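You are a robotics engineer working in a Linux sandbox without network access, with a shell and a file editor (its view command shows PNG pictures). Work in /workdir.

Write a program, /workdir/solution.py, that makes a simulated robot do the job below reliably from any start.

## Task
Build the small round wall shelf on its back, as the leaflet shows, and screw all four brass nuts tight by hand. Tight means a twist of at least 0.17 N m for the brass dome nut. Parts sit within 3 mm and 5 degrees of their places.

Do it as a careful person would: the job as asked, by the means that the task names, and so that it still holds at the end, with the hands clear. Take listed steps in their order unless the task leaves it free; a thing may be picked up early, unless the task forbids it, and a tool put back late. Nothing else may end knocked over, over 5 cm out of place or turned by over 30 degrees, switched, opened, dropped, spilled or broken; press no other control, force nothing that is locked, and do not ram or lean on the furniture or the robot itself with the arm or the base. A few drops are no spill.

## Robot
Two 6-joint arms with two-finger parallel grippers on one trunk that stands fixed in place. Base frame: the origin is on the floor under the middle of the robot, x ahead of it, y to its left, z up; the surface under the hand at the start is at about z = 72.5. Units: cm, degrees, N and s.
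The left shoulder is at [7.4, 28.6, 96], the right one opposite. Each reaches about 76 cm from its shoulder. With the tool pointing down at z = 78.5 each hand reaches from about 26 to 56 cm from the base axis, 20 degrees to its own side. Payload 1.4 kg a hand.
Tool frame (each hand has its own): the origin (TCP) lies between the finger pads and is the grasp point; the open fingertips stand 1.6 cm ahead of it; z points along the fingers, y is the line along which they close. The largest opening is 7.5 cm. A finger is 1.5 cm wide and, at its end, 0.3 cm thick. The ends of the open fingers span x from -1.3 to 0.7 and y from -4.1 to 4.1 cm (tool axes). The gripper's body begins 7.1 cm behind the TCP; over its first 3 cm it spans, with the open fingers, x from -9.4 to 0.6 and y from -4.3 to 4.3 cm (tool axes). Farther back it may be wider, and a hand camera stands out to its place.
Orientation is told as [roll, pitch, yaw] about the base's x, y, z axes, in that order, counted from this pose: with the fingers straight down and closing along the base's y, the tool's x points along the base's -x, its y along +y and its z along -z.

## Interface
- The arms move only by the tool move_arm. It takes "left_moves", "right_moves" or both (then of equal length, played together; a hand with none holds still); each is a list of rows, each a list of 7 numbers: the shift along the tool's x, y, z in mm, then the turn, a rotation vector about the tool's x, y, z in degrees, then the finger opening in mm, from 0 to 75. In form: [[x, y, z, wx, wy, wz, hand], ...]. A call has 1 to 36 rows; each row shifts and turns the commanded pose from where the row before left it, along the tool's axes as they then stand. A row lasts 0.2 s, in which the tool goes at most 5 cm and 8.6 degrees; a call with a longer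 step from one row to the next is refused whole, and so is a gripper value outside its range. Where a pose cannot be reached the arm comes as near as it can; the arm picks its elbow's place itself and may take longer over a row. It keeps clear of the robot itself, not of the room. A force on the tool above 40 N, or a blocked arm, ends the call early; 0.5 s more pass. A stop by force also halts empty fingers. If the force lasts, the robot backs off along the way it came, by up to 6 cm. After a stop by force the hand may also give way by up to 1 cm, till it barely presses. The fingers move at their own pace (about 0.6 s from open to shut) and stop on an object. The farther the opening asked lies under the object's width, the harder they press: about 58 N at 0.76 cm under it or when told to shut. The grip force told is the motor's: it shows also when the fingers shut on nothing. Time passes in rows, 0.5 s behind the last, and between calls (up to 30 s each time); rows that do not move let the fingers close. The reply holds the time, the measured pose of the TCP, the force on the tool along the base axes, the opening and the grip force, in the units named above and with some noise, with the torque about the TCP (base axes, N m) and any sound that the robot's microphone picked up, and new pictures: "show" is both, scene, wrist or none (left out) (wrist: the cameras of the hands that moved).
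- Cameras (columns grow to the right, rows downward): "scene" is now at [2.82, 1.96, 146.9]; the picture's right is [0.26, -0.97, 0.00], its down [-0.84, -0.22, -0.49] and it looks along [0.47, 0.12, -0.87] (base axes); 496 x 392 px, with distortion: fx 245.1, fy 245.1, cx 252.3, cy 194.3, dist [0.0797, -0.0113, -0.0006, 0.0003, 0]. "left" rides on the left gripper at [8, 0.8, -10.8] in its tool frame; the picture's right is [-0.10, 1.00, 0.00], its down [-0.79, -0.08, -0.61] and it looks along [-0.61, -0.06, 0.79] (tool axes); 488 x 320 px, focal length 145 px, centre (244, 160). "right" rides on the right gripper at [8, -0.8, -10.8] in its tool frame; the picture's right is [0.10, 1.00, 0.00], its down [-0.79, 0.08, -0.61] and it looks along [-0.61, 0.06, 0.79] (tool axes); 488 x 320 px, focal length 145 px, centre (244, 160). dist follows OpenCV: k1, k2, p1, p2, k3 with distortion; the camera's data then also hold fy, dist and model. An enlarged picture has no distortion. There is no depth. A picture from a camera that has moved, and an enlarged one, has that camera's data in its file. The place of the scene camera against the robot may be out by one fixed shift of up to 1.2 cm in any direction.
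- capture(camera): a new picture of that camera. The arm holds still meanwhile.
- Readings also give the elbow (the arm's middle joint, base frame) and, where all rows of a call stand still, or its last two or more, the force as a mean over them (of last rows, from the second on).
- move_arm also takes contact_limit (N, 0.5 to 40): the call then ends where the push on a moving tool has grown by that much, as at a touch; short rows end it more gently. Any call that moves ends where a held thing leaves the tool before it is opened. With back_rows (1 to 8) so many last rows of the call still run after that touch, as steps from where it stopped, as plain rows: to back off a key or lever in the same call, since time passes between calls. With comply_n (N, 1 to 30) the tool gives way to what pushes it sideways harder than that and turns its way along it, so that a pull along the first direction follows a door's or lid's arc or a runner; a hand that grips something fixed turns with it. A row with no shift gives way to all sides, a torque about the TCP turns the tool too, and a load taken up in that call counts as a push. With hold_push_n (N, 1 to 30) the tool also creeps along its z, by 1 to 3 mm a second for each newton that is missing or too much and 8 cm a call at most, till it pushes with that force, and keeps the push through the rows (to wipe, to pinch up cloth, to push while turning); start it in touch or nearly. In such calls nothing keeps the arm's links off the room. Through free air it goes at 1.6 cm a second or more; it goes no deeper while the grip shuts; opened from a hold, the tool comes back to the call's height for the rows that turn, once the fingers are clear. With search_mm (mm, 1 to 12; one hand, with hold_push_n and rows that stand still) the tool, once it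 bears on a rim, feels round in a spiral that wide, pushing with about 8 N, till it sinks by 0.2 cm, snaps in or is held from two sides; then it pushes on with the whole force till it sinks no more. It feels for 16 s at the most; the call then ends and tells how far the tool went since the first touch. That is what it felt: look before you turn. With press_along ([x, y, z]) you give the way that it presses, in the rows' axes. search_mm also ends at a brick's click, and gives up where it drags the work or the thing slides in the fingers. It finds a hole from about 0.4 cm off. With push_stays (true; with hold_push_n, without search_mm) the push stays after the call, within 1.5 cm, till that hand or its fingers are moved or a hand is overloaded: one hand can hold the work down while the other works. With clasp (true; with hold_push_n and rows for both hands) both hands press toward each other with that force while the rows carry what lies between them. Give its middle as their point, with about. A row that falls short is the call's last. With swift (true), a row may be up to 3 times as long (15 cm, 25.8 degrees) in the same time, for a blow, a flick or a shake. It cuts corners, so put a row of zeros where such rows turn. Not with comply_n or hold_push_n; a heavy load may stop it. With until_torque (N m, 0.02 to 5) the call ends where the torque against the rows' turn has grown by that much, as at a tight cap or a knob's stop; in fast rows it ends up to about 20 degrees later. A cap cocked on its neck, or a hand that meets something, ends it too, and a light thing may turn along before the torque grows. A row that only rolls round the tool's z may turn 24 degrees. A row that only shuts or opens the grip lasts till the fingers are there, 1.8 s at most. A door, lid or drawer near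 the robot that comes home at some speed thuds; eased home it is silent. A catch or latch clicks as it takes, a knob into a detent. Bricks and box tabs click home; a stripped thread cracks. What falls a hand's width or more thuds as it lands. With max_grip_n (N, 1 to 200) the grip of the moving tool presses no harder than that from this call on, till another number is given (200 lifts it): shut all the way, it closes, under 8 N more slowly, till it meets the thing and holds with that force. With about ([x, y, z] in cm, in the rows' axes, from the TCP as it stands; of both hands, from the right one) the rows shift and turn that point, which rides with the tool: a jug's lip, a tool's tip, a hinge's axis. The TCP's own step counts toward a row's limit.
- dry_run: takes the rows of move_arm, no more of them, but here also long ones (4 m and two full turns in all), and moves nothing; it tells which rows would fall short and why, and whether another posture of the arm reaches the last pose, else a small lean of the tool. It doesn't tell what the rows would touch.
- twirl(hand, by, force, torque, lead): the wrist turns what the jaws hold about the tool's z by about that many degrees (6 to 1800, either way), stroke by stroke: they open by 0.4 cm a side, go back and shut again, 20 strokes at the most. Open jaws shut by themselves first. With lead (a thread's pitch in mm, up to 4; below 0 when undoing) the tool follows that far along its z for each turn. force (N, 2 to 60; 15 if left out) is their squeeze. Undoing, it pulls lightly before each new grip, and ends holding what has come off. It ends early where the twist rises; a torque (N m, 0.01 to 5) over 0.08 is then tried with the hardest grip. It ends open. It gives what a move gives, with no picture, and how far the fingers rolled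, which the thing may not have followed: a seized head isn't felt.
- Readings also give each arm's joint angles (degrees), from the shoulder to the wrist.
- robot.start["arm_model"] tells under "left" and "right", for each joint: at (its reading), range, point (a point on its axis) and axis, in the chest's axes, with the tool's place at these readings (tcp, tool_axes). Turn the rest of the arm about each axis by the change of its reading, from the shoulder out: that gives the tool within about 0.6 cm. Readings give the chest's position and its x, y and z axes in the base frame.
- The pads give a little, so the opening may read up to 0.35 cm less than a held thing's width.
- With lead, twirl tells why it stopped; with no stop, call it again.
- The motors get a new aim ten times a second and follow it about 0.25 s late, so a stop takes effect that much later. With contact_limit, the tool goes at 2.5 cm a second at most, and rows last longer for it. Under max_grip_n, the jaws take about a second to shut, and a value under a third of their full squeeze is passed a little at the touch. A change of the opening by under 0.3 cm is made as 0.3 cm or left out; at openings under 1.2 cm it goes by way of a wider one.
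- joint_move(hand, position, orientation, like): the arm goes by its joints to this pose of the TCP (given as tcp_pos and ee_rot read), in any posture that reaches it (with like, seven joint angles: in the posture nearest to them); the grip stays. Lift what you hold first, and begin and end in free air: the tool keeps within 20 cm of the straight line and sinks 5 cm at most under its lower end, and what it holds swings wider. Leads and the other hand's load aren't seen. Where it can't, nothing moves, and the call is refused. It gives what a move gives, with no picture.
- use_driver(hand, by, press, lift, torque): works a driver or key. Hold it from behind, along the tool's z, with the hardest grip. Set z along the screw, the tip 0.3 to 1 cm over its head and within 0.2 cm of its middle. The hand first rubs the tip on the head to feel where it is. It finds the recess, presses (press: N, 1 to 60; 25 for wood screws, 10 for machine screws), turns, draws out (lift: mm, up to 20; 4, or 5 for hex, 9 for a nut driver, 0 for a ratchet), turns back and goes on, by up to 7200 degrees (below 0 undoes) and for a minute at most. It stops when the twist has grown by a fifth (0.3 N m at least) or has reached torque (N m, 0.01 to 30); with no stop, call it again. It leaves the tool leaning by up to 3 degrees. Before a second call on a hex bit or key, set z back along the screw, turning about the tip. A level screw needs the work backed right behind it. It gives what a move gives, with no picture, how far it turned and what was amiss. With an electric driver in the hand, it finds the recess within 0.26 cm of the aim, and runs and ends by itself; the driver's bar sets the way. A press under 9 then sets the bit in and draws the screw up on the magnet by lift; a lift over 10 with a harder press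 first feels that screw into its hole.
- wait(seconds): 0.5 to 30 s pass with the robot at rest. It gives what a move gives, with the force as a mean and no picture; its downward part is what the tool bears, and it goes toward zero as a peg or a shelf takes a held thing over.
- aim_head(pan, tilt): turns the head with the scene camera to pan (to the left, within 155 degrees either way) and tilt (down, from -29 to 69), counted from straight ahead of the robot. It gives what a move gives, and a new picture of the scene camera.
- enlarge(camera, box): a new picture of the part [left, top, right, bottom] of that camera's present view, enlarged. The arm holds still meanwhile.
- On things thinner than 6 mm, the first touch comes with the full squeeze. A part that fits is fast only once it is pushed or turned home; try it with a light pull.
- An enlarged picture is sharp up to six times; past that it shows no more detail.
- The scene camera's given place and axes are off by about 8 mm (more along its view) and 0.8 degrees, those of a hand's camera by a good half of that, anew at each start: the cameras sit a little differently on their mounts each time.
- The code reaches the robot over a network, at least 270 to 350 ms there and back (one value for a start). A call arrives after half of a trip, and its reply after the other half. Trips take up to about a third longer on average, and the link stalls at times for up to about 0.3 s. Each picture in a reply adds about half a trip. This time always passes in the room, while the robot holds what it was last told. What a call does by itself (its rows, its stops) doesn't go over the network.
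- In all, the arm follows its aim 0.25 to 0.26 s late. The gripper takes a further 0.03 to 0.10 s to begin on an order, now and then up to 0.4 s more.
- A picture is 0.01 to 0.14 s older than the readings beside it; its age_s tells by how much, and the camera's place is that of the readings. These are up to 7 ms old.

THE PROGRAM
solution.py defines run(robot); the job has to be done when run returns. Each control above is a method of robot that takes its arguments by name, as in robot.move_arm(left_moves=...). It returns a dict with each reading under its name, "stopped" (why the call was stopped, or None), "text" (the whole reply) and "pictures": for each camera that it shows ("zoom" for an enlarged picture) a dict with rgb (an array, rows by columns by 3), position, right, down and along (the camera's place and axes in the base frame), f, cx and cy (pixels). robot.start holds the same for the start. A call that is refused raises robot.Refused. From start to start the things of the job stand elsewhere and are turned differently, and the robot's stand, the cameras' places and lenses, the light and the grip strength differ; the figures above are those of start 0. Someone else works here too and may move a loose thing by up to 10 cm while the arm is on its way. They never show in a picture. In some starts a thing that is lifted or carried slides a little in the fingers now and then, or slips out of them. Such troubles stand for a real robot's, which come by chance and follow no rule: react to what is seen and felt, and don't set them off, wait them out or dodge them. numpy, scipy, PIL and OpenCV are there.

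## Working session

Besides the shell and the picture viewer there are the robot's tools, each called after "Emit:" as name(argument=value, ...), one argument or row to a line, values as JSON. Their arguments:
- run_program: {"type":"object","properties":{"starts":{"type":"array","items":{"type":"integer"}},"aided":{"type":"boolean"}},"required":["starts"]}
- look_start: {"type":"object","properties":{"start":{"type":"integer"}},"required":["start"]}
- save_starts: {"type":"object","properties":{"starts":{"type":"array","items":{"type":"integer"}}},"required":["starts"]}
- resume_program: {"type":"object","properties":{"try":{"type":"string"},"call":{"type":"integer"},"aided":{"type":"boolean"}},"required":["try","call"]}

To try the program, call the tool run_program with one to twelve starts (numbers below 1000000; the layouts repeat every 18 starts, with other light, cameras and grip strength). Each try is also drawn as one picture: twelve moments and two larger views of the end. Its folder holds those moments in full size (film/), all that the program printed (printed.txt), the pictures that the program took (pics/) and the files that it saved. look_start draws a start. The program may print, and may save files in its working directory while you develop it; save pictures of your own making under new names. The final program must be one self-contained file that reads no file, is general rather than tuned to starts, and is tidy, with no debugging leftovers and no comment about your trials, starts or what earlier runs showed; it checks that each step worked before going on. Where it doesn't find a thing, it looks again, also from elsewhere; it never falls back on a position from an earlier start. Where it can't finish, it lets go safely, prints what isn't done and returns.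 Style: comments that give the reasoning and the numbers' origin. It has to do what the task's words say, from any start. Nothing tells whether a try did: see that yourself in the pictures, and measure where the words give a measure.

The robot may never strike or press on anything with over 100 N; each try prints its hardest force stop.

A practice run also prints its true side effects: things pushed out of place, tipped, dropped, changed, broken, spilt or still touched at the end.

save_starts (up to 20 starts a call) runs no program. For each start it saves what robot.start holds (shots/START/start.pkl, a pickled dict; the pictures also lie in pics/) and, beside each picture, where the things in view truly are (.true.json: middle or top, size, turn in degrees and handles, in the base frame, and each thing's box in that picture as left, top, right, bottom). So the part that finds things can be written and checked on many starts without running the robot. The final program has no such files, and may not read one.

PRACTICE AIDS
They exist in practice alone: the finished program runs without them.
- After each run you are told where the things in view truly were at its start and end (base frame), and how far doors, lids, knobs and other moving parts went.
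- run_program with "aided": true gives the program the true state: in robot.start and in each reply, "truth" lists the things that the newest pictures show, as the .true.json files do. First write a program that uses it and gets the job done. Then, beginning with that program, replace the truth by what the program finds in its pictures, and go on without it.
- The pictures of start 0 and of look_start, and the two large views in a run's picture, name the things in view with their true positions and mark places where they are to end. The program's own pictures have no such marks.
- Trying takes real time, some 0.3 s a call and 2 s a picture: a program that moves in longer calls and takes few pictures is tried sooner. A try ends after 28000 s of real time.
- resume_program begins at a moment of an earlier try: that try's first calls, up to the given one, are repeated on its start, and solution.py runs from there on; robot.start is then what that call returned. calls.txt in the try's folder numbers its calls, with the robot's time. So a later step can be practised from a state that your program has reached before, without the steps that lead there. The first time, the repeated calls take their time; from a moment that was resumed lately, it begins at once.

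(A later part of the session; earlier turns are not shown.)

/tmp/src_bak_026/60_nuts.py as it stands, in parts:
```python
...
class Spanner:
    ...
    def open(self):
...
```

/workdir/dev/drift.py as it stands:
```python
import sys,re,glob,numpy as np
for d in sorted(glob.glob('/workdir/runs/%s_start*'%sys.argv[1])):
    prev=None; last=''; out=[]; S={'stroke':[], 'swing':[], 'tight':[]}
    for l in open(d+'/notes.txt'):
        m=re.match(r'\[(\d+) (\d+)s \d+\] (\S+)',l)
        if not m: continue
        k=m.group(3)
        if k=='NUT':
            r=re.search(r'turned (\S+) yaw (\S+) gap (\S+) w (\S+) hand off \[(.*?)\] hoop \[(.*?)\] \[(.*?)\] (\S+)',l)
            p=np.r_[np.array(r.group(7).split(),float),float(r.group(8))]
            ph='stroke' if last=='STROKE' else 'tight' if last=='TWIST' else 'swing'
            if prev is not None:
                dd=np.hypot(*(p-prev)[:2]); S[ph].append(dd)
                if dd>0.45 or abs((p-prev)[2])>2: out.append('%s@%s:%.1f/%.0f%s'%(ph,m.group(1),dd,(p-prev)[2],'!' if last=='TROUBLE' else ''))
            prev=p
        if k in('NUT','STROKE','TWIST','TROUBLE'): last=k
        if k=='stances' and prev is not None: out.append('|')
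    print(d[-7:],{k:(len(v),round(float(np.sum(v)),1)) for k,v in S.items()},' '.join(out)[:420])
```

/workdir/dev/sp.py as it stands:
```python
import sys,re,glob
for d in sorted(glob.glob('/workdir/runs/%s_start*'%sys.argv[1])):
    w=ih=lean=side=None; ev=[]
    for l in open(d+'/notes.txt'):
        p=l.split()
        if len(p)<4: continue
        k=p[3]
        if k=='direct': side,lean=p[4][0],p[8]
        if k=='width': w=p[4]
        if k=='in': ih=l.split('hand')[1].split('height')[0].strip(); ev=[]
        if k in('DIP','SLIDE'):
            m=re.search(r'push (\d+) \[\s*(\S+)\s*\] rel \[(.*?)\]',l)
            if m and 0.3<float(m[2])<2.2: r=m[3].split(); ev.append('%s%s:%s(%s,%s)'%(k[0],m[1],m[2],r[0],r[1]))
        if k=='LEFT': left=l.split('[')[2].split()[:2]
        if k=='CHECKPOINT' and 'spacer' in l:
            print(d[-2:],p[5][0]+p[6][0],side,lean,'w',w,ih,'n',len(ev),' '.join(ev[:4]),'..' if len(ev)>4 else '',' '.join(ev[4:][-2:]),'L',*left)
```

View /workdir/runs/032_start73/film.png

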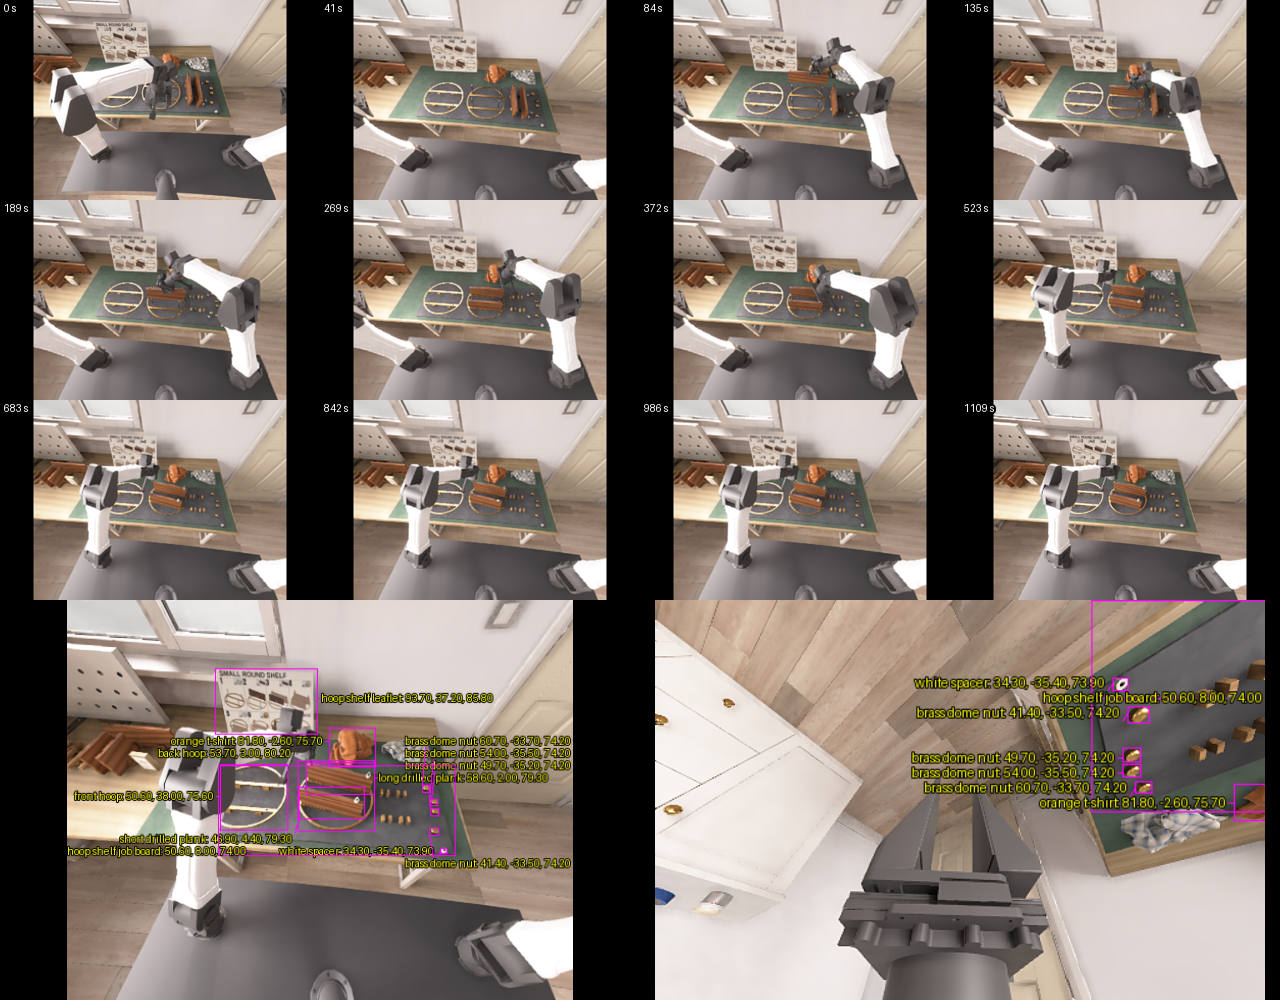

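```bash
cd /workdir; ls runs/032_start73 | grep -E "fit0(27|29|30|38|50|55)" | grep jpg | tr '\n' ' '; grep -E "^\[(27[0-9]|29[0-9]|30[0-9]|38[0-9]) .*fit" runs/032_start73/notes.txt | cut -c1-220; grep -A22 "^#277 " runs/032_start73/calls.log | cut -c1-200 | head -40; cat dev/sp.py dev/drift.py
```

```text
fit0270_086.jpg fit0273_087.jpg fit0276_088.jpg fit0279_089.jpg fit0293_092.jpg fit0296_093.jpg fit0299_094.jpg fit0299_095.jpg fit0302_096.jpg fit0305_097.jpg fit0305_098.jpg fit0309_099.jpg fit0382_127.jpg fit0382_128.jpg fit0385_129.jpg fit0389_130.jpg fit0501_158.jpg fit0506_159.jpg fit0509_160.jpg fit0550_171.jpg fit0553_172.jpg fit0556_173.jpg [270 442s 664] fit0270_086 0.2s 0.88/325 0.41/54 0.65/49 0.78/295 0.30/60 0.82/45 0.94/418 1.00/36 0.97/58 | [ 0.03 -0.    0.04  0.02 -0.07 -0.02] [ 0.01 -0.   -0.01  0.01  0.15 -0.01] [-0.   -0.   -0.   -0.   -0.   -0.0
[273 446s 672] fit0273_087 0.2s 0.87/343 0.11/18 0.70/54 0.81/289 0.40/60 0.85/41 0.93/416 0.99/111 0.98/59 | [ 0.01  0.02 -0.    0.02  0.    0.01] [ 0.01 -0.   -0.02  0.    0.12 -0.  ] [ 0.    0.   -0.   -0.   -0.   -0.
[276 450s 683] fit0276_088 0.2s 0.86/346 0.61/18 0.65/54 0.81/285 0.46/59 0.90/39 0.91/415 0.99/140 0.98/59 | [ 0.03  0.    0.02 -0.04 -0.03  0.02] [ 0.01 -0.   -0.01 -0.01  0.08  0.01] [-0.    0.   -0.   -0.   -0.   -0.
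[279 457s 706] fit0279_089 0.2s 0.85/343 0.11/18 0.65/54 0.81/286 0.40/60 0.79/39 0.92/415 0.99/113 0.98/59 | [ 0.01 -0.01  0.01 -0.01 -0.01 -0.02] [ 0.   -0.   -0.01 -0.    0.07  0.  ] [ 0.01 -0.   -0.   -0.   -0.   -0.
[293 473s 756] fit0293_092 0.2s 0.87/339 0.18/22 0.65/54 0.82/280 0.60/60 0.93/40 0.93/411 0.99/112 0.97/59 | [ 0.    0.02 -0.01  0.03  0.01  0.02] [ 0.    0.   -0.   -0.01  0.03  0.01] [ 0.    0.   -0.   -0.   -0.    0.
[296 477s 770] fit0296_093 0.2s 0.85/348 0.06/18 0.74/54 0.81/274 0.46/61 0.94/36 0.92/417 0.99/142 0.98/60 | [ 0.02  0.03  0.04  0.01 -0.05  0.04] [ 0.   -0.   -0.   -0.    0.06  0.  ] [ 0.   -0.   -0.   -0.   -0.   -0.
[299 484s 795] fit0299_094 0.2s 0.25/344 0.67/18 0.70/54 0.78/260 0.61/62 0.88/34 0.45/413 0.10/129 0.88/60 | [-0.02  0.08 -0.09  0.02  0.13  0.1 ] [-0.    0.    0.   -0.01  0.08  0.01] [ 0.1  -0.03  0.    0.   -0.    0.
[299 484s 796] fit0299_095 0.4s 0.88/347 0.06/18 0.70/54 0.78/260 0.61/62 0.88/34 0.92/412 0.97/144 0.93/60 | [ 0.02  0.02  0.02  0.   -0.03  0.02] [-0.01  0.    0.01 -0.04  0.49  0.05] [ 0.31 -0.07 -0.   -0.   -0.   -1.
[302 488s 812] fit0302_096 0.2s 0.88/341 0.11/18 0.63/54 0.79/257 0.43/60 0.79/34 0.92/408 0.97/111 0.93/59 | [-0.   -0.   -0.   -0.    0.01 -0.  ] [ 0.    0.   -0.   -0.02  0.07  0.02] [ 0.01 -0.   -0.   -0.   -0.   -0.
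[305 495s 838] fit0305_097 0.2s 0.27/339 0.60/20 0.54/54 0.76/244 0.55/62 0.77/31 0.17/407 0.06/82 0.97/59 | [-0.01  0.05 -0.02  0.03  0.04  0.05] [ 0.01 -0.   -0.01 -0.01  0.11  0.01] [ 0.03 -0.01  0.    0.   -0.    0.0
[305 495s 839] fit0305_098 0.4s 0.93/294 0.33/18 0.69/54 0.76/244 0.55/62 0.77/31 0.95/406 0.96/112 0.97/59 | [-0.   -0.01 -0.01 -0.02  0.04  0.02] [ 0.02 -0.   -0.04 -0.02  0.35  0.04] [ 0.35 -0.09 -0.01 -0.   -0.01 -1.
[309 499s 858] fit0309_099 0.6s 0.90/471 0.94/34 0.53/40 0.49/106 0.80/284 0.59/110 0.84/188 0.93/921 0.89/143 0.73/49 0.90/120 | [-0.03 -0.01 -0.04  0.1  -0.05 -0.07] [ 0.01  0.   -0.02 -0.05  0.01  0.07] [ 0.    0.   -
[382 612s 1221] fit0382_127 0.2s 0.16/203 0.22/18 0.50/54 0.72/243 0.85/48 0.62/13 0.45/432 0.18/119 0.98/59 | [-0.01  0.04 -0.13 -0.04  0.16  0.1 ] [-0.   -0.    0.    0.05  0.05  0.01] [ 0.06 -0.01  0.01  0.01 -0.    0
[382 612s 1221] fit0382_128 0.5s 0.88/202 0.50/18 0.76/54 0.72/243 0.84/49 0.62/13 0.93/433 1.00/129 0.98/61 | [-0.07  0.04  0.01 -0.01  0.09  0.02] [-0.   -0.    0.    1.71  0.21  1.41] [ 0.28 -0.1  -0.01  0.   -0.   -1
[385 616s 1232] fit0385_129 0.2s 0.88/199 0.56/18 0.76/54 0.75/248 0.86/49 0.79/19 0.94/431 0.99/129 0.95/59 | [-0.04  0.01  0.    0.03  0.05 -0.04] [ 0.    0.   -0.    0.04  0.02  0.01] [ 0.01  0.01 -0.01 -0.    0.   -0
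[389 620s 1241] fit0389_130 0.6s 0.82/361 0.85/34 0.46/108 0.81/62 0.75/220 0.77/107 0.63/130 0.91/888 1.00/20 0.69/49 0.84/110 | [ 0.2  -0.15  0.11 -0.04 -0.25  0.01] [ 0.    0.   -0.01  0.16 -0.08  0.18] [-0.01 -0.01  
#277 move_arm {'left_moves': 23}
t: 456.8
left_tcp_pos: [55.31, 15.32, 87.35]
left_ee_rot: [-2.8, -43.4, -15.1]
left_wrist_force: [-4.0, 1.4, 1.9]
left_moment: [0.01, -0.09, 0.1]
left_width: 1.4
left_gripper_force: 52.7
left_joint angles: [15.8, 30.5, 0.0, 98.9, 7.1, 87.6, 0.5]
left_elbow: [20.79, 25.81, 118.7]
right_tcp_pos: [22.3, -58.4, 98.11]
right_ee_rot: [-0.9, -2.5, -41.0]
right_wrist_force: [0.6, 0.4, -1.5]
right_moment: [-0.07, -0.01, -0.07]
right_width: 2.66
right_gripper_force: 0.1
right_joint angles: [-57.8, 19.1, 0.0, 81.5, 76.7, 90.1, -16.8]
right_elbow: [11.7, -39.01, 120.9]
left joints allow a turn about the tool's z of: [120.0, -120.0]
chest position: [-0.0, -0.02, 96.0]
chest axes: [[1.0, 0.0, 0.0002], [0.0, 1.0, 0.0], [-0.0002, 0.0, 1.0]]
head pan, tilt: [6.1, 56.0]
#278 enlarge {'camera': 'left', 'box': [175, 91, 311, 180]}cat: dev/sp.py: No such file or directory
cat: dev/drift.py: No such file or directory
```

```bash
cd /workdir/runs/032_start73; python3 - <<'E'
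import cv2,numpy as np
ims=[cv2.imread(f) for f in ('fit0276_088.jpg','fit0385_129.jpg','fit0509_160.jpg')]
print([i.shape for i in ims])
ims=[i[:,:1960] for i in ims]
cv2.imwrite('/tmp/m.png',cv2.resize(np.vstack(ims),None,fx=.7,fy=.7,interpolation=cv2.INTER_AREA))
E
```

```text
[(784, 1968, 3), (784, 1968, 3), (784, 1968, 3)]
```

View /tmp/m.png

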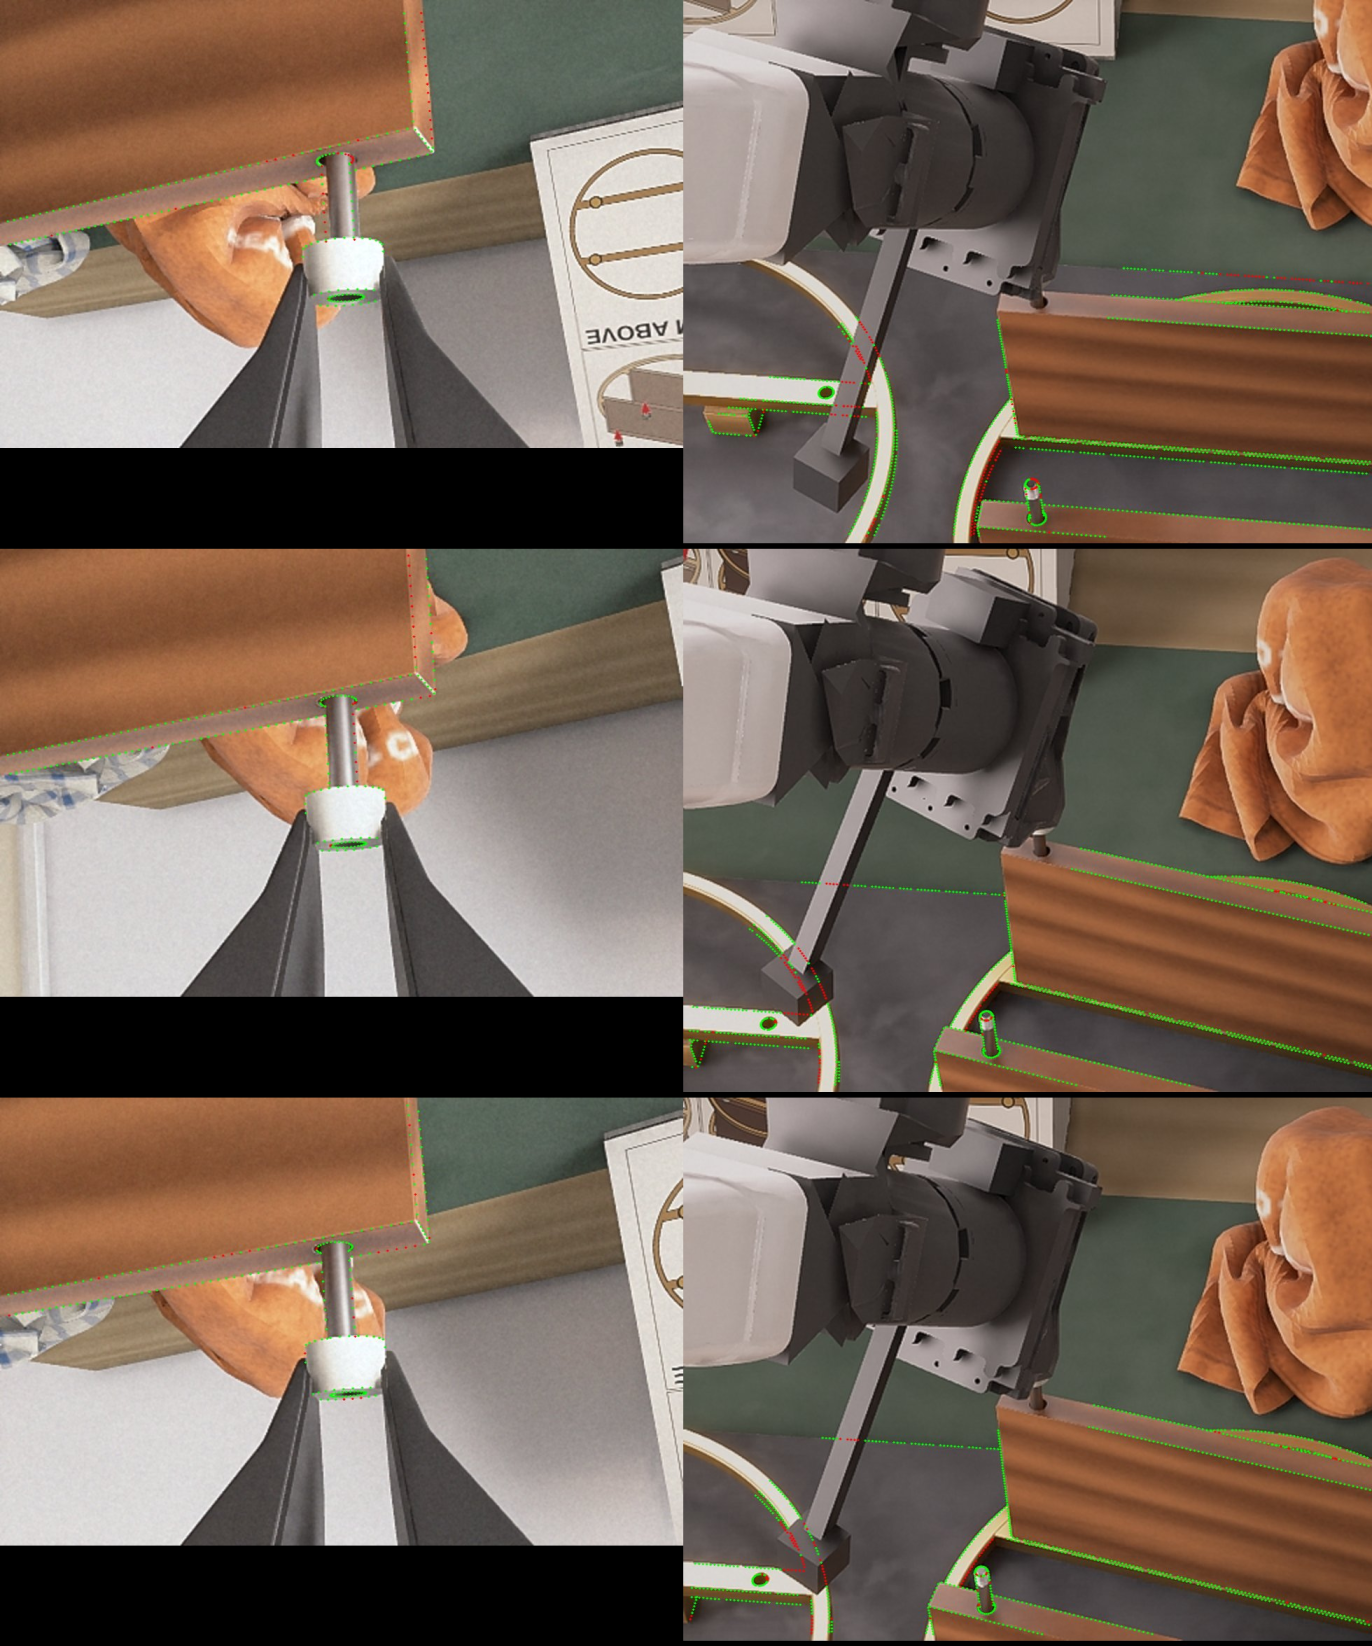

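```bash
cd /workdir; cat > dev/ins.py <<'E'
import sys,glob,re,numpy as np
kind=sys.argv[1]; rows=[]
for run in sys.argv[2:]:
  for d in sorted(glob.glob('runs/%s_start*'%run)):
    seg=[]
    for l in open(d+'/notes.txt'):
        seg.append(l)
        if 'CHECKPOINT' in l or ('TROUBLE' in l):
            name=l.split('] ',1)[1].strip()
            if kind in name[:40] and 'check' not in name:
                dr=[x for x in seg if '] direct' in x]
                if dr:
                    m=re.search(r'direct (\w+) yaw (\S+) lean (\S+)',dr[-1])
                    sn=[float(x.split('SNAG')[1]) for x in seg if 'SNAG' in x]
                    dips=[re.search(r'(DIP|SLIDE) to (\S+) push (\d+) \[ ?(\S+?) *\] rel \[ *(\S+) +(\S+)',x) for x in seg if ' DIP ' in x or ' SLIDE ' in x]
                    on=[(float(x[5]),float(x[6])) for x in dips if x and float(x[4])>(1.1 if kind=='spacer' else .15)]
                    rows.append((int(m[3]),m[1][0],d[5:],name[:34].replace('CHECKPOINT the ',''),sum(s==0 for s in sn),sum(s>0 for s in sn),len(dips),np.round(np.mean(on,0),2) if on else None))
            seg=[]
import collections
g=collections.defaultdict(list)
for r in rows: g[r[0]].append(r)
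for k in sorted(g):
    v=g[k]; on=np.array([r[7] for r in v if r[7] is not None])
    print('lean',k,'n',len(v),'tip snags',[r[4] for r in v if r[4]],'step snags',[r[5] for r in v if r[5]],'dips %.1f'%np.mean([r[6] for r in v]),'rel',on.mean(0).round(2) if len(on) else '',on.std(0).round(2) if len(on) else '')
for r in sorted(rows,key=lambda r:r[0]):
    if r[4]+r[5]>=2: print(r)
E
python3 dev/ins.py spacer 031 032; python3 dev/ins.py nut 032; sed -n 1,400p src/10_geometry.py | grep -n -E "^[A-Z_, ]+ = " | cut -c1-170
```

```text
lean 0 n 1 tip snags [] step snags [3] dips 13.0 rel [-0.05 -0.04] [0. 0.]
lean 5 n 1 tip snags [] step snags [] dips 3.0 rel [-0.14 -0.14] [0. 0.]
lean 15 n 9 tip snags [] step snags [1, 1] dips 5.3 rel [-0.03 -0.06] [0.03 0.05]
lean 20 n 51 tip snags [] step snags [] dips 4.4 rel [-0.01 -0.02] [0.05 0.06]
lean 25 n 13 tip snags [1] step snags [] dips 4.7 rel [-0.03  0.02] [0.05 0.08]
lean 30 n 6 tip snags [] step snags [] dips 5.0 rel [-0.01  0.05] [0.05 0.05]
lean 35 n 5 tip snags [1] step snags [] dips 5.0 rel [ 0.02 -0.  ] [0.05 0.03]
lean 40 n 1 tip snags [] step snags [] dips 4.0 rel [-0.04  0.06] [0. 0.]
lean 45 n 4 tip snags [25, 6] step snags [5] dips 23.5 rel [-0.14  0.1 ] [0.19 0.06]
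(0, 'l', '032_start88', 'near left spacer', 0, 3, 13, array([-0.05, -0.04]))
(45, 'l', '032_start73', 'TROUBLE the far left spacer Troubl', 25, 5, 69, array([-0.42,  0.17]))
(45, 'l', '032_start74', 'far left spacer', 6, 0, 15, array([-0.19,  0.14]))
lean 10 n 1 tip snags [] step snags [] dips 1.0 rel [-0.04  0.03] [0. 0.]
lean 15 n 1 tip snags [] step snags [] dips 1.0 rel [-0.05 -0.01] [0. 0.]
lean 20 n 30 tip snags [2, 2] step snags [] dips 1.7 rel [-0. -0.] [0.04 0.05]
lean 25 n 4 tip snags [] step snags [] dips 1.5 rel [-0.02 -0.04] [0.04 0.07]
lean 35 n 4 tip snags [2] step snags [] dips 2.5 rel [0.  0.1] [0.02 0.07]
lean 40 n 3 tip snags [] step snags [] dips 1.7 rel [0.02 0.06] [0.05 0.03]
lean 45 n 2 tip snags [3] step snags [] dips 4.5 rel [0.1  0.03] [0. 0.]
(20, 'r', '032_start83', 'near right nut', 2, 0, 6, array([-0.07,  0.04]))
(20, 'r', '032_start83', 'near left nut', 2, 0, 5, array([-0.09,  0.1 ]))
(35, 'l', '032_start88', 'far left nut', 2, 0, 6, array([0.02, 0.18]))
(45, 'l', '032_start78', "TROUBLE the far left nut Trouble('", 3, 0, 8, None)
17:X, Y, Z = np.eye(3)
18:DEG = np.pi / 180
64:    T = np.eye(4)
112:FINGERS_DOWN = np.diag([-1.0, 1.0, -1.0])
126:RING_OUTER, RING_INNER, HOOP_THICK = 15.44, 14.59, 0.82
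127:BAR_X, BAR_HALF = (5.0, -7.0), 0.76             # the long bar and the short bar
128:ROD_Y, ROD_RADIUS, ROD_TOP = (11.2, 9.4), 0.29, 13.6
129:HOLE_RADIUS = 0.375
130:PLANK_HALF, PLANK_THICK, PLANK_HIGH = (13.1, 11.9), 1.39, 10.0
131:SPACER_RADIUS, SPACER_HIGH, SPACER_BORE = 0.805, 1.0, 0.355
132:NUT_RADIUS, NUT_SIDE, NUT_HIGH = 1.24, 1.24, 1.7
133:BOARD_HALF, BOARD_THICK = (17.0, 47.0), 0.9
134:BOARD_OFFSET = 4.0                              # from the back hoop's middle to the board's, toward the front hoop
135:FRONT_HOOP_REST = 1.77                          # height of the blocks under the front hoop
137:BLOCKS = ([(x, y + gap, 1.2, 0.5, 2.18) for x in (-6, 6) for y in (-25, -31.5) for gap in (-1.3, 1.3)]
141:PLANK_SEAT, SPACER_SEAT, FRONT_SEAT, NUT_SEAT = np.cumsum([0.97, PLANK_HIGH, SPACER_HIGH, HOOP_THICK])
142:ROD_TIP = ROD_TOP + 0.1
143:PLANK_WEIGHT, HOOP_WEIGHT = (1.7, 1.55), 1.7    # N, from how far the wrist sags under each
144:TABLE_Z = 72.5                                  # from the robot's description
145:RODS = [(bar, side) for bar in (0, 1) for side in (-1, 1)]
153:SAMPLE = 0.2    # spacing of the points along a modelled edge
197:    A = np.r_[np.stack([np.cos(angle), np.sin(angle), 0 * angle], 1), [Z, -Z]]
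202:    A = solid[0] @ T[:3, :3].T
275:SMALL = {"spacer": (spacer_shape(), SPACER_RADIUS, SPACER_HIGH), "nut": (nut_shape(), NUT_RADIUS, NUT_SIDE)}
290:FINGER = np.array([[0.6, 0, 1.65], [-0.44, 0, 1.68], [-1.68, 0, 0.4], [-3.7, 0.08, -2.8],
292:FINGER_LINES = ((0, 1), (1, 2), (2, 3), (4, 5), (5, 6), (0, 4))
293:FINGERTIP = 1.65    # how far the fingers reach past the TCP
308:            A = np.array([X, Z, -Z, -side * Y, [0, side, flare], [-1, 0, 0.62]])
314:TIP_POINTS = 16     # so many of the gripper's points belong to the fingers' ends, and come first
337:PLATE = box_solid([-20, -43.5, 79.5], [16.4, 43.5, 86])
```

```bash
cd /workdir; grep -h "TUG" runs/032_start*/notes.txt | sed -E 's/asked.*got/got/; s/  +/ /g' | cut -d']' -f2- | cut -c1-200 | head -60; grep -h " ROD " runs/032_start*/notes.txt | cut -d']' -f2 | tr -s ' ' | tr '\n' ';' | cut -c1-1500
```

```text
 TUG was [ 0.21 0.05 -0.05] read [0.23 0.11 0.01] seen [0.17 0.02 0. ] got [-0.06 -0.18] hoop [-0.01 -0. 0.08] TRUE yaw 106.0 z 87.6 tilt 0 hoop [-90.0, -90.0, -90.0]
 TUG was [0.05 0.06 0.03] read [0.12 0.09 0.08] seen [ 0.08 -0.04 0.05] got [-0.13 -0.33] hoop [ 0.01 -0. -0.08] TRUE yaw 134.0 z 87.6 tilt 0 hoop [-93.0, -93.0, -90.0]
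 TUG was [-0.07 0.03 0.01] read [-0.01 0.02 0.08] seen [-0.03 -0.01 -0.02] got [-0.11 -0.2 ] hoop [-0. -0. -0.02] TRUE yaw 112.0 z 87.6 tilt 0 hoop [-94.0, -90.0, -93.0, -82.0]
 TUG was [-0.08 -0.04 -0.04] read [-0.02 -0.1 0.03] seen [-0.01 -0.07 -0.03] got [-0.06 -0.19] hoop [-0. -0.01 -0.01] TRUE yaw -81.0 z 87.6 tilt 0 hoop [-94.0, -90.0, -94.0]
 TUG was [-0.11 -0.04 -0.02] read [-0.04 -0.01 0.03] seen [-0.04 -0.04 -0.03] got [-0.04 -0.11] hoop [-0. 0.01 0.18] TRUE yaw 130.0 z 87.6 tilt 0 hoop [-89.0, -90.0, -90.0]
 TUG was [-0.02 0.01 0.05] read [0.04 0.06 0.11] seen [-0.05 -0.01 0.06] got [-0.09 -0.15] hoop [-0. 0. 0.02] TRUE yaw -159.0 z 87.6 tilt 0 hoop [-89.0, -89.0, -90.0]
 TUG was [ 0.13 0.07 -0.01] read [0.21 0.06 0.04] seen [ 0.14 -0.04 -0.03] got [-0.49 -0.97] hoop [ 0. -0. 0.08] TRUE yaw -134.0 z 87.6 tilt 0 hoop [-89.0, -90.0, -89.0, -84.0]
 TUG was [0.08 0.14 0.06] read [0.14 0.19 0.12] seen [ 0.11 0.11 -0.03] got [-0. -0.07] hoop [0. 0.01 0.02] TRUE yaw 54.0 z 87.6 tilt 0 hoop [-88.0, -90.0, -88.0]
 TUG was [0. 0.04 0.04] read [0.06 0.08 0.05] seen [ 0.03 0.02 -0.04] got [-0.02 -0.18] hoop [-0.03 0.01 0.18] TRUE yaw 128.0 z 87.6 tilt 0 hoop [-90.0, -90.0, -90.0]
 TUG was [ 0.01 0.01 -0.03] read [0.02 0.09 0.01] seen [-0.01 -0. 0.04] got [-0.09 -0.2 ] hoop [-0. 0.01 0.05] TRUE yaw 142.0 z 87.6 tilt 0 hoop [-90.0, -90.0, -90.0]
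 TUG was [0.03 0.01 0.01] read [0.07 0.02 0.04] seen [-0. 0.03 0.01] got [-0.1 -0.2] hoop [ 0.01 -0. 0.03] TRUE yaw -170.0 z 87.6 tilt 0 hoop [-90.0, -90.0, -90.0]
 TUG was [ 0.01 -0.05 0.05] read [ 0.06 -0.1 0.07] seen [ 0.02 -0.05 0.01] got [-0.41 -0.59] hoop [-0.01 0. -0. ] TRUE yaw -94.0 z 87.6 tilt 0 hoop [-90.0, -90.0, -90.0]
 TUG was [ 0.13 -0.04 0.05] read [0.18 0.03 0.12] seen [0.13 0.02 0. ] got [-0.05 -0.12] hoop [ 0.01 -0. -0.11] TRUE yaw 77.0 z 87.6 tilt 0 hoop [-90.0, -90.0, -90.0]
 TUG was [-0. 0.05 -0.04] read [0.04 0.09 0.02] seen [ 0.03 -0.01 0.02] got [-0.07 -0.12] hoop [0. 0.01 0.01] TRUE yaw 97.0 z 87.6 tilt 0 hoop [-91.0, -91.0, -90.0]
 TUG was [ 0.05 -0.1 -0.07] read [ 0.09 -0.14 0.03] seen [ 0.13 -0.09 -0.03] got [-0.08 -0.12] hoop [-0.03 0.02 0.05] TRUE yaw 32.0 z 87.6 tilt 0 hoop [-91.0, -90.0, -90.0]
 TUG was [ 0.02 0. -0.04] read [ 0.09 -0.03 0.05] seen [-0.02 -0.04 -0.01] got [-0.13 -0.12] hoop [-0. -0.01 -0.07] TRUE yaw 158.0 z 87.6 tilt 0 hoop [-93.0, -90.0, -93.0]
 TUG was [-0.02 -0.12 0.04] read [ 0.05 -0.08 0.12] seen [ 0.08 0.03 -0.03] got [-0.38 -0.67] hoop [ 0.01 -0.01 -0.21] TRUE yaw 98.0 z 87.6 tilt 0 hoop [-91.0, -90.0, -90.0]
 TUG was [ 0.08 -0.01 -0. ] read [0.18 0.02 0.06] seen [ 0.08 -0.01 0. ] got [-0.11 -0.19] hoop [-0. -0. 0.05] TRUE yaw -117.0 z 87.6 tilt 0 hoop [-91.0, -91.0, -90.0]
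 TUG was [ 0.02 -0.07 -0.03] read [ 0.04 -0.08 0.05] seen [-0.01 -0.01 -0.02] got [-0.14 -0.11] hoop [-0. -0.01 -0.05] TRUE yaw 164.0 z 87.6 tilt 0 hoop [-92.0, -90.0, -91.0, -73.0]
 TUG was [-0.09 -0.05 0.07] read [-0.05 0.03 0.13] seen [-0.04 -0.01 0.02] got [-0.05 -0.18] hoop [-0.03 0.02 0.08] TRUE yaw 137.0 z 87.6 tilt 0 hoop [-92.0, -90.0, -92.0]
 TUG was [-0.05 0.03 -0.03] read [0.02 0.05 0.04] seen [ 0. -0. -0.05] got [-0.22 -0.33] hoop [-0.01 -0.01 0.16] TRUE yaw -85.0 z 87.6 tilt 0 hoop [-90.0, -90.0, -90.0]
 TUG was [ 0.09 -0.01 -0.07] read [ 0.15 0.04 -0.02] seen [ 0.01 0.06 -0. ] got [-0.4 -0.54] hoop [-0.01 -0. 0.11] TRUE yaw -120.0 z 87.6 tilt 0 hoop [-89.0, -90.0, -90.0]
 TUG was [0.18 0.14 0.05] read [0.25 0.19 0.12] seen [ 0.08 -0.02 0.01] got [-0.04 -0.1 ] hoop [0.01 0.01 0.01] TRUE yaw 117.0 z 87.6 tilt 0 hoop [-89.0, -90.0, -90.0, -80.0]
 TUG was [0.3 0.24 0.06] read [0.37 0.29 0.11] seen [ 0.12 0.19 -0.07] got [-0.08 -0.2 ] hoop [ 0.01 -0. 0.28] TRUE yaw -34.0 z 87.6 tilt 0 hoop [-88.0, -90.0, -89.0]
 TUG was [-0.06 0.09 -0.09] read [ 0.02 0.09 -0.03] seen [ 0.16 -0.01 -0.02] got [-0.03 -0.11] hoop [ 0.01 0.01 -0.13] TRUE yaw -173.0 z 87.6 tilt 0 hoop [-90.0, -90.0, -90.0]
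 TUG was [ 0.1 0.07 -0.05] read [0.17 0.12 0.02] seen [0.08 0.02 0.01] got [-0.06 -0.16] hoop [-0. 0.02 0.06] TRUE yaw 89.0 z 87.6 tilt 0 hoop [-91.0, -90.0, -90.0]
 TUG was [ 0.08 0.02 -0.12] read [ 0.15 -0.04 -0.06] seen [ 0.02 -0. -0.05] got [-0.05 -0.15] hoop [-0. 0.01 -0.05] TRUE yaw 132.0 z 87.6 tilt 0 hoop [-91.0, -90.0, -91.0]
 TUG was [ 0.07 0.02 -0.04] read [ 0.12 -0.03 0.02] seen [-0. -0.03 -0. ] got [-0.11 -0.19] hoop [-0.01 -0. -0.18] TRUE yaw 149.0 z 87.6 tilt 0 hoop [-91.0, -90.0, -91.0]
 TUG was [-0.05 0.1 -0.01] read [0.04 0.06 0.07] seen [ 0.03 -0.01 -0.05] got [-0.09 -0.09] hoop [-0. 0.01 0.11] TRUE yaw 114.0 z 87.6 tilt 0 hoop [-90.0, -90.0, -90.0]
 TUG was [-0.02 0.06 0.06] read [0.06 0.12 0.16] seen [-0.02 0.01 0.04] got [-0.11 -0.16] hoop [-0.01 0.01 0.13] TRUE yaw 146.0 z 87.6 tilt 0 hoop [-90.0, -90.0, -90.0]
 TUG was [ 0.05 0. -0.08] read [ 0.1 -0.02 -0.05] seen [ 0.1 0. -0.07] got [-0.09 -0.21] hoop [ 0.01 -0.04 0.16] TRUE yaw 98.0 z 87.6 tilt 0 hoop [-90.0, -90.0, -90.0, -91.0]
 TUG was [-0.08 -0.07 0.11] read [-0.01 -0.06 0.15] seen [-0.04 0.04 0.1 ] got [-0.17 -0.28] hoop [-0. -0. 0.05] TRUE yaw -94.0 z 87.6 tilt 0 hoop [-89.0, -90.0, -90.0]
 TUG was [ 0.03 -0.02 0.01] read [0.03 0.08 0.07] seen [ 0.03 0.03 -0.03] got [-0.09 -0.15] hoop [-0.01 0.01 0.05] TRUE yaw -30.0 z 87.6 tilt 0 hoop [-90.0, -90.0, -90.0]
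 TUG was [-0.02 0.04 0.03] read [0.02 0.1 0.08] seen [0.03 0.02 0.02] got [-0.17 -0.28] hoop [ 0. -0.03 -0.01] TRUE yaw 150.0 z 87.6 tilt 0 hoop [-90.0, -90.0, -90.0]
 TUG was [ 0.14 -0.01 0.01] read [ 0.21 -0.03 0.11] seen [ 0.14 -0.04 -0.07] got [-0.11 -0.1 ] hoop [-0.04 0.04 -0.07] TRUE yaw 111.0 z 87.6 tilt 0 hoop [-90.0, -90.0, -90.0, -90.0]
 TUG was [0.07 0.04 0.12] read [0.06 0.09 0.18] seen [-0.01 0. 0.09] got [-0.07 -0.09] hoop [0.01 0.02 0.09] TRUE yaw -77.0 z 87.6 tilt 0 hoop [-90.0, -90.0, -90.0]
 TUG was [-0.04 0.07 0.02] read [0.06 0.11 0.13] seen [ 0.04 0.01 -0.03] got [-0.08 -0.1 ] hoop [ 0. -0.01 -0.02] TRUE yaw 144.0 z 87.6 tilt 0 hoop [-90.0, -90.0, -90.0]
 TUG was [-0.04 0.05 -0.01] read [0.09 0.04 0.06] seen [-0.01 0.03 -0.01] got [-0.1 -0.1] hoop [-0.01 0.01 0.07] TRUE yaw 138.0 z 87.6 tilt 0 hoop [-90.0, -90.0, -90.0]
 TUG was [ 0.07 -0.01 -0.1 ] read [ 0.12 -0.04 -0.03] seen [ 0.13 -0.01 -0.03] got [-0.11 -0.1 ] hoop [-0. -0. 0.01] TRUE yaw 150.0 z 87.6 tilt 0 hoop [-90.0, -90.0, -90.0, -95.0]
 TUG was [0.03 0.03 0.02] read [ 0.18 -0.01 0.17] seen [-0.01 -0.04 0.07] got [-0.49 -0.31] hoop [ 0.05 -0. -0.27] TRUE yaw -72.0 z 87.6 tilt 0 hoop [-90.0, -90.0, -90.0]
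 TUG was [-0.06 -0. 0.08] read [0.01 0.04 0.15] seen [ 0.01 -0.02 0. ] got [-0.26 -0.5 ] hoop [-0. 0.01 0.07] TRUE yaw 58.0 z 87.6 tilt 0 hoop [-90.0, -90.0, -90.0]
 TUG was [0.07 0.05 0.02] read [0.14 0.1 0.06] seen [0.05 0.03 0. ] got [-0.04 -0.14] hoop [ 0. 0.01 -0. ] TRUE yaw 104.0 z 87.6 tilt 0 hoop [-90.0, -90.0, -90.0]
 TUG was [-0.03 -0.05 0.11] read [ 1.58 -0.41 1.32] seen [ 1.64 -0.36 1.26] got [-1.26 -3.43] hoop [ 0.01 -0.01 -0.08] TRUE yaw -171.0 z 88.9 tilt 11 hoop [-90.0, -90.0, -90.0, -84.0]
 TUG was [0.04 0.02 0.07] read [ 1.68 -0.33 1.36] seen [ 1.74 -0.37 1.3 ] got [-1.29 -3.34] hoop [-0.01 -0.01 -0.06] TRUE yaw -172.0 z 88.9 tilt 10 hoop [-90.0, -90.0, -90.0, -84.0]
 TUG was [ 0.13 0.04 -0.06] read [0.22 0.02 0.02] seen [ 0.19 -0.05 -0.08] got [-0.09 -0.17] hoop [-0. -0.01 0.01] TRUE yaw -171.0 z 87.6 tilt 0 hoop [-90.0, -90.0, -90.0, -84.0]
 TUG was [ 0.01 -0.03 0.03] read [ 0.07 -0.03 0.1 ] seen [ 0.01 -0.04 0.03] got [-0.4 -0.5] hoop [-0. 0. 0.05] TRUE yaw 149.0 z 87.6 tilt 0 hoop [-89.0, -90.0, -89.0]
 ROD [-0.04 0.04 0. ; ROD [ 0.01 -0. -0. ; ROD [-0.03 0.05 0. ; ROD [-0. -0.05 -0. ; ROD [-0.05 0.01 0. ; ROD [-0.01 -0.01 -0. ; ROD [ 0.01 -0.01 -0. ; ROD [0. 0.06 0. ; ROD [-0.02 0. 0. ; ROD [-0.03 0.01 0. ; ROD [-0.02 -0.04 -0. ; ROD [0.02 0.01 0. ; ROD [-0.01 0.02 -0. ; ROD [0.01 0.02 0. ; ROD [ 0.02 -0.05 -0. ; ROD [-0.02 -0. 0. ; ROD [-0.02 0.04 0. ; ROD [ 0.04 -0.01 -0. ; ROD [-0.01 -0. -0. ; ROD [-0.03 -0.04 -0. ; ROD [-0.07 -0.03 0. ; ROD [-0.01 0.01 0. ; ROD [ 0.02 -0.04 -0. ; ROD [-0. 0.03 0. ; ROD [0.01 0.01 0. ; ROD [0. 0.02 0. ; ROD [0.01 0.02 0. ; ROD [-0.01 -0.02 -0. ; ROD [-0.04 0.01 0. ; ROD [ 0.03 0.02 -0. ; ROD [-0.01 -0. -0. ; ROD [ 0. -0.02 -0. ; ROD [-0. 0.03 0. ; ROD [-0.01 0.02 0. ; ROD [ 0.03 -0.03 -0. ; ROD [-0.01 0.02 0. ;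 ROD [-0.01 0.01 0. ; ROD [-0.05 0.01 0. ; ROD [-0.02 -0.05 -0. ; ROD [0.02 0. 0. ; ROD [0.01 0.02 0. ; ROD [-0. -0.01 -0. ; ROD [0.02 0. 0. ; ROD [ 0. -0. 0.; ROD [ 0.01 0. -0. ; ROD [-0. 0.01 0. ;
```

```bash
cd /workdir; f(){ grep -v -E "settle|step |fit[0-9]{4}|loose" runs/032_start$1/notes.txt | grep -B$2 -A$3 TROUBLE | sed -E 's/ +/ /g; s/TRUE.*//' | cut -c1-190; echo ======; }; f 75 7 3; f 78 7 2
```

```text
[1038 2265s 4308] ROD [0. 0.06 0. ]
[1044 2273s 4320] pre [ 0.03 0.02 -0.09 -0.3 -0.11 2.02] bias [-0.19 0.34 0.14 -0.45 -0.25 -0.07]
[1047 2277s 4334] DIP to 0.8 push 2 [0.31] rel [ 0.02 0.02 0.14 0.4 -2.08] lack [ 0.05 0.49 0.11 0.12 0.15 -0.02]
[1048 2286s 4365] STROKE 0.12 by 88 '' [0.1 0.01 0. ] 2.23 [ 0.14 0.14 -0.22]
[1052 2288s 4381] TUG was [0.08 0.14 0.06] read [0.14 0.19 0.12] seen [ 0.11 0.11 -0.03] asked [-0.82 -3.3 ] got [-0. -0.07] hoop [0. 0.01 0.02] 
[1054 2295s 4398] STOPPED stopped in row 3 (right hand): the torque grew by the amount asked; the commanded pose is now the measured one [] [ 59.92 45.47 62.78 51.78 104.99 35.2 ]
[1054 2295s 4398] STROKE 0.12 by 11 'stopped in row 3 (right hand): the torque grew by the amoun [ 0.36 0.07 -0.17] 2.23 [ 0.17 0.05 -0.31]
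[1058 2303s 4406] TROUBLE the near left nut Trouble('the hand does not come up from the nut') 
[1058 2303s 4406] travel right [-57.7 19. 82. 77. 90. -17. ] room 2.8
[1061 2312s 4413] AGAIN 0.88 [38.47 5.01 73.4 ] 2.1024395744081263 was [38.5 5.06] 2.172404799402866
[1063 2312s 4416] SHOWS nut (1, 1) 0.85 [-6.94 9.44 13.32]
======
[168 282s 493] travel right [27.68 37.42 79.77 17.71 86.31 1.49] room 2.6
[207 336s 563] pre [-0. 0.01 0.08 0.12 -0.12 0.4 ] bias [ 0.12 -0.04 -0.25 0.21 -0.11 -0.04]
[210 340s 573] DIP to 0.8 push 0 [0.04] rel [-0. -0. -0.09 0.18 -0.35] lack [0.04 0.72 0.04 0.02 0.01 0.06]
[213 344s 585] DIP to 0.8 push 2 [0.83] rel [ 0.11 0.08 -0.14 0.45 -0.3 ] lack [-0.03 -0.18 -0.03 0.8 0.05 -0.01]
[216 347s 595] DIP to 1.7 push 0 [1.76] rel [ 0.15 0.1 -0.36 0.96 -0.27] lack [-0.02 -0.23 0.09 0.47 0.01 -0.02]
[220 351s 603] SLIDE to 2.7 push 0 [2.56] rel [ 0.06 0.04 -0.01 -0.14 0.04] lack [-0.02 -0.17 0.35 0.06 -0.07 0.01]
[224 355s 614] SLIDE to 3.1 push 0 [2.69] rel [ 0.12 0.09 0.22 -0.55 -0.12] lack [-0.06 0.13 0.18 0.22 -0.08 -0. ]
[228 359s 625] TROUBLE the far right spacer Trouble('the part or the back hoop is not where it was') 
[228 359s 625] travel right [-57.7 19. 82. 77. 90. -17. ] room 2.7
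[230 370s 633] AGAIN 0.92 [50.83 10.61 73.41] 0.1886677174578686 was [50.86 10.61] 0.2710919934457182
--
[1160 2271s 4406] NUT turned 794 yaw 51 gap 0.41 w 4.8 hand off [-0.19 0. -0.29] hoop [-0. 0.01 0.01] [50.92 10.6 ] -1.6 
[1162 2276s 4411] HOLD [ 0.04 0.16 -0.11] 2.38
[1163 2285s 4446] STROKE 0.12 by 134 '' [-0.1 0.24 0.02] 2.38 [ 0.32 -0.26 -0.1 ]
[1167 2294s 4457] SWUNG [ 0.29 -0.21 0.16]
[1171 2297s 4462] NUT turned 928 yaw 50 gap 0.36 w 4.8 hand off [-0.21 0.22 -0.13] hoop [ 0.21 0.02 -0.58] [51.13 10.62] -2.2 
[1172 2302s 4468] HOLD [-0.11 0.14 -0.11] 2.38
[1173 2311s 4501] STROKE 0.12 by 133 '' [-0.16 0.17 0.03] 2.38 [ 0.23 0.14 -0.04]
[1178 2320s 4512] TROUBLE the far left nut Trouble('the hand does not come up from the nut') 
[1178 2320s 4512] travel left [-57.7 19. 82. 77. 90. -17. ] room 2.8
[1181 2327s 4519] AGAIN 0.92 [51.3 10.66 73.43] -2.8414956862015797 was [51.13 10.62] -2.1673636948449255
--
[1557 3210s 6250] travel right [28.37 41.59 69.39 30.02 88.03 0.61] room 2.1
[1561 3216s 6258] NUT turned 0 yaw 31 gap 0.06 w 4.8 hand off [-0.45 0.38 3.19] hoop [-0.02 -0.01 -0.15] [51.52 10.66] -3.2 
[1562 3221s 6260] SWUNG [ 0.2 -0.13 0.23]
[1566 3224s 6265] NUT turned 0 yaw 64 gap 0.03 w 4.8 hand off [-0.15 -0.21 -0.12] hoop [ 0. -0.01 0.02] [51.52 10.65] -3.2 
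[1567 3229s 6269] HOLD [-0.02 -0.32 -0.09] 2.38
[1568 3234s 6287] STOPPED stopped in row 15 (right hand): the torque grew by the amount asked; the commanded pose is now the measured one [] [27.78 43.19 74.64 22.52 85.78 -2.1 ]
[1568 3234s 6287] STROKE 0.34 by 31 'stopped in row 15 (right hand): the torque grew by the amou [ 0.19 -0.11 -0.06] 2.24 [ 0.19 0.19 -0.14]
[1572 3242s 6295] TROUBLE the last check of the nuts Trouble('the hand does not come up from the nut') 
[1572 3242s 6295] travel right [-57.7 19. 82. 77. 90. -17. ] room 2.7
[1575 3249s 6301] AGAIN 0.92 [51.52 10.67 73.42] -3.348391587242015 was [51.52 10.65] -3.1905237397544477
======
```

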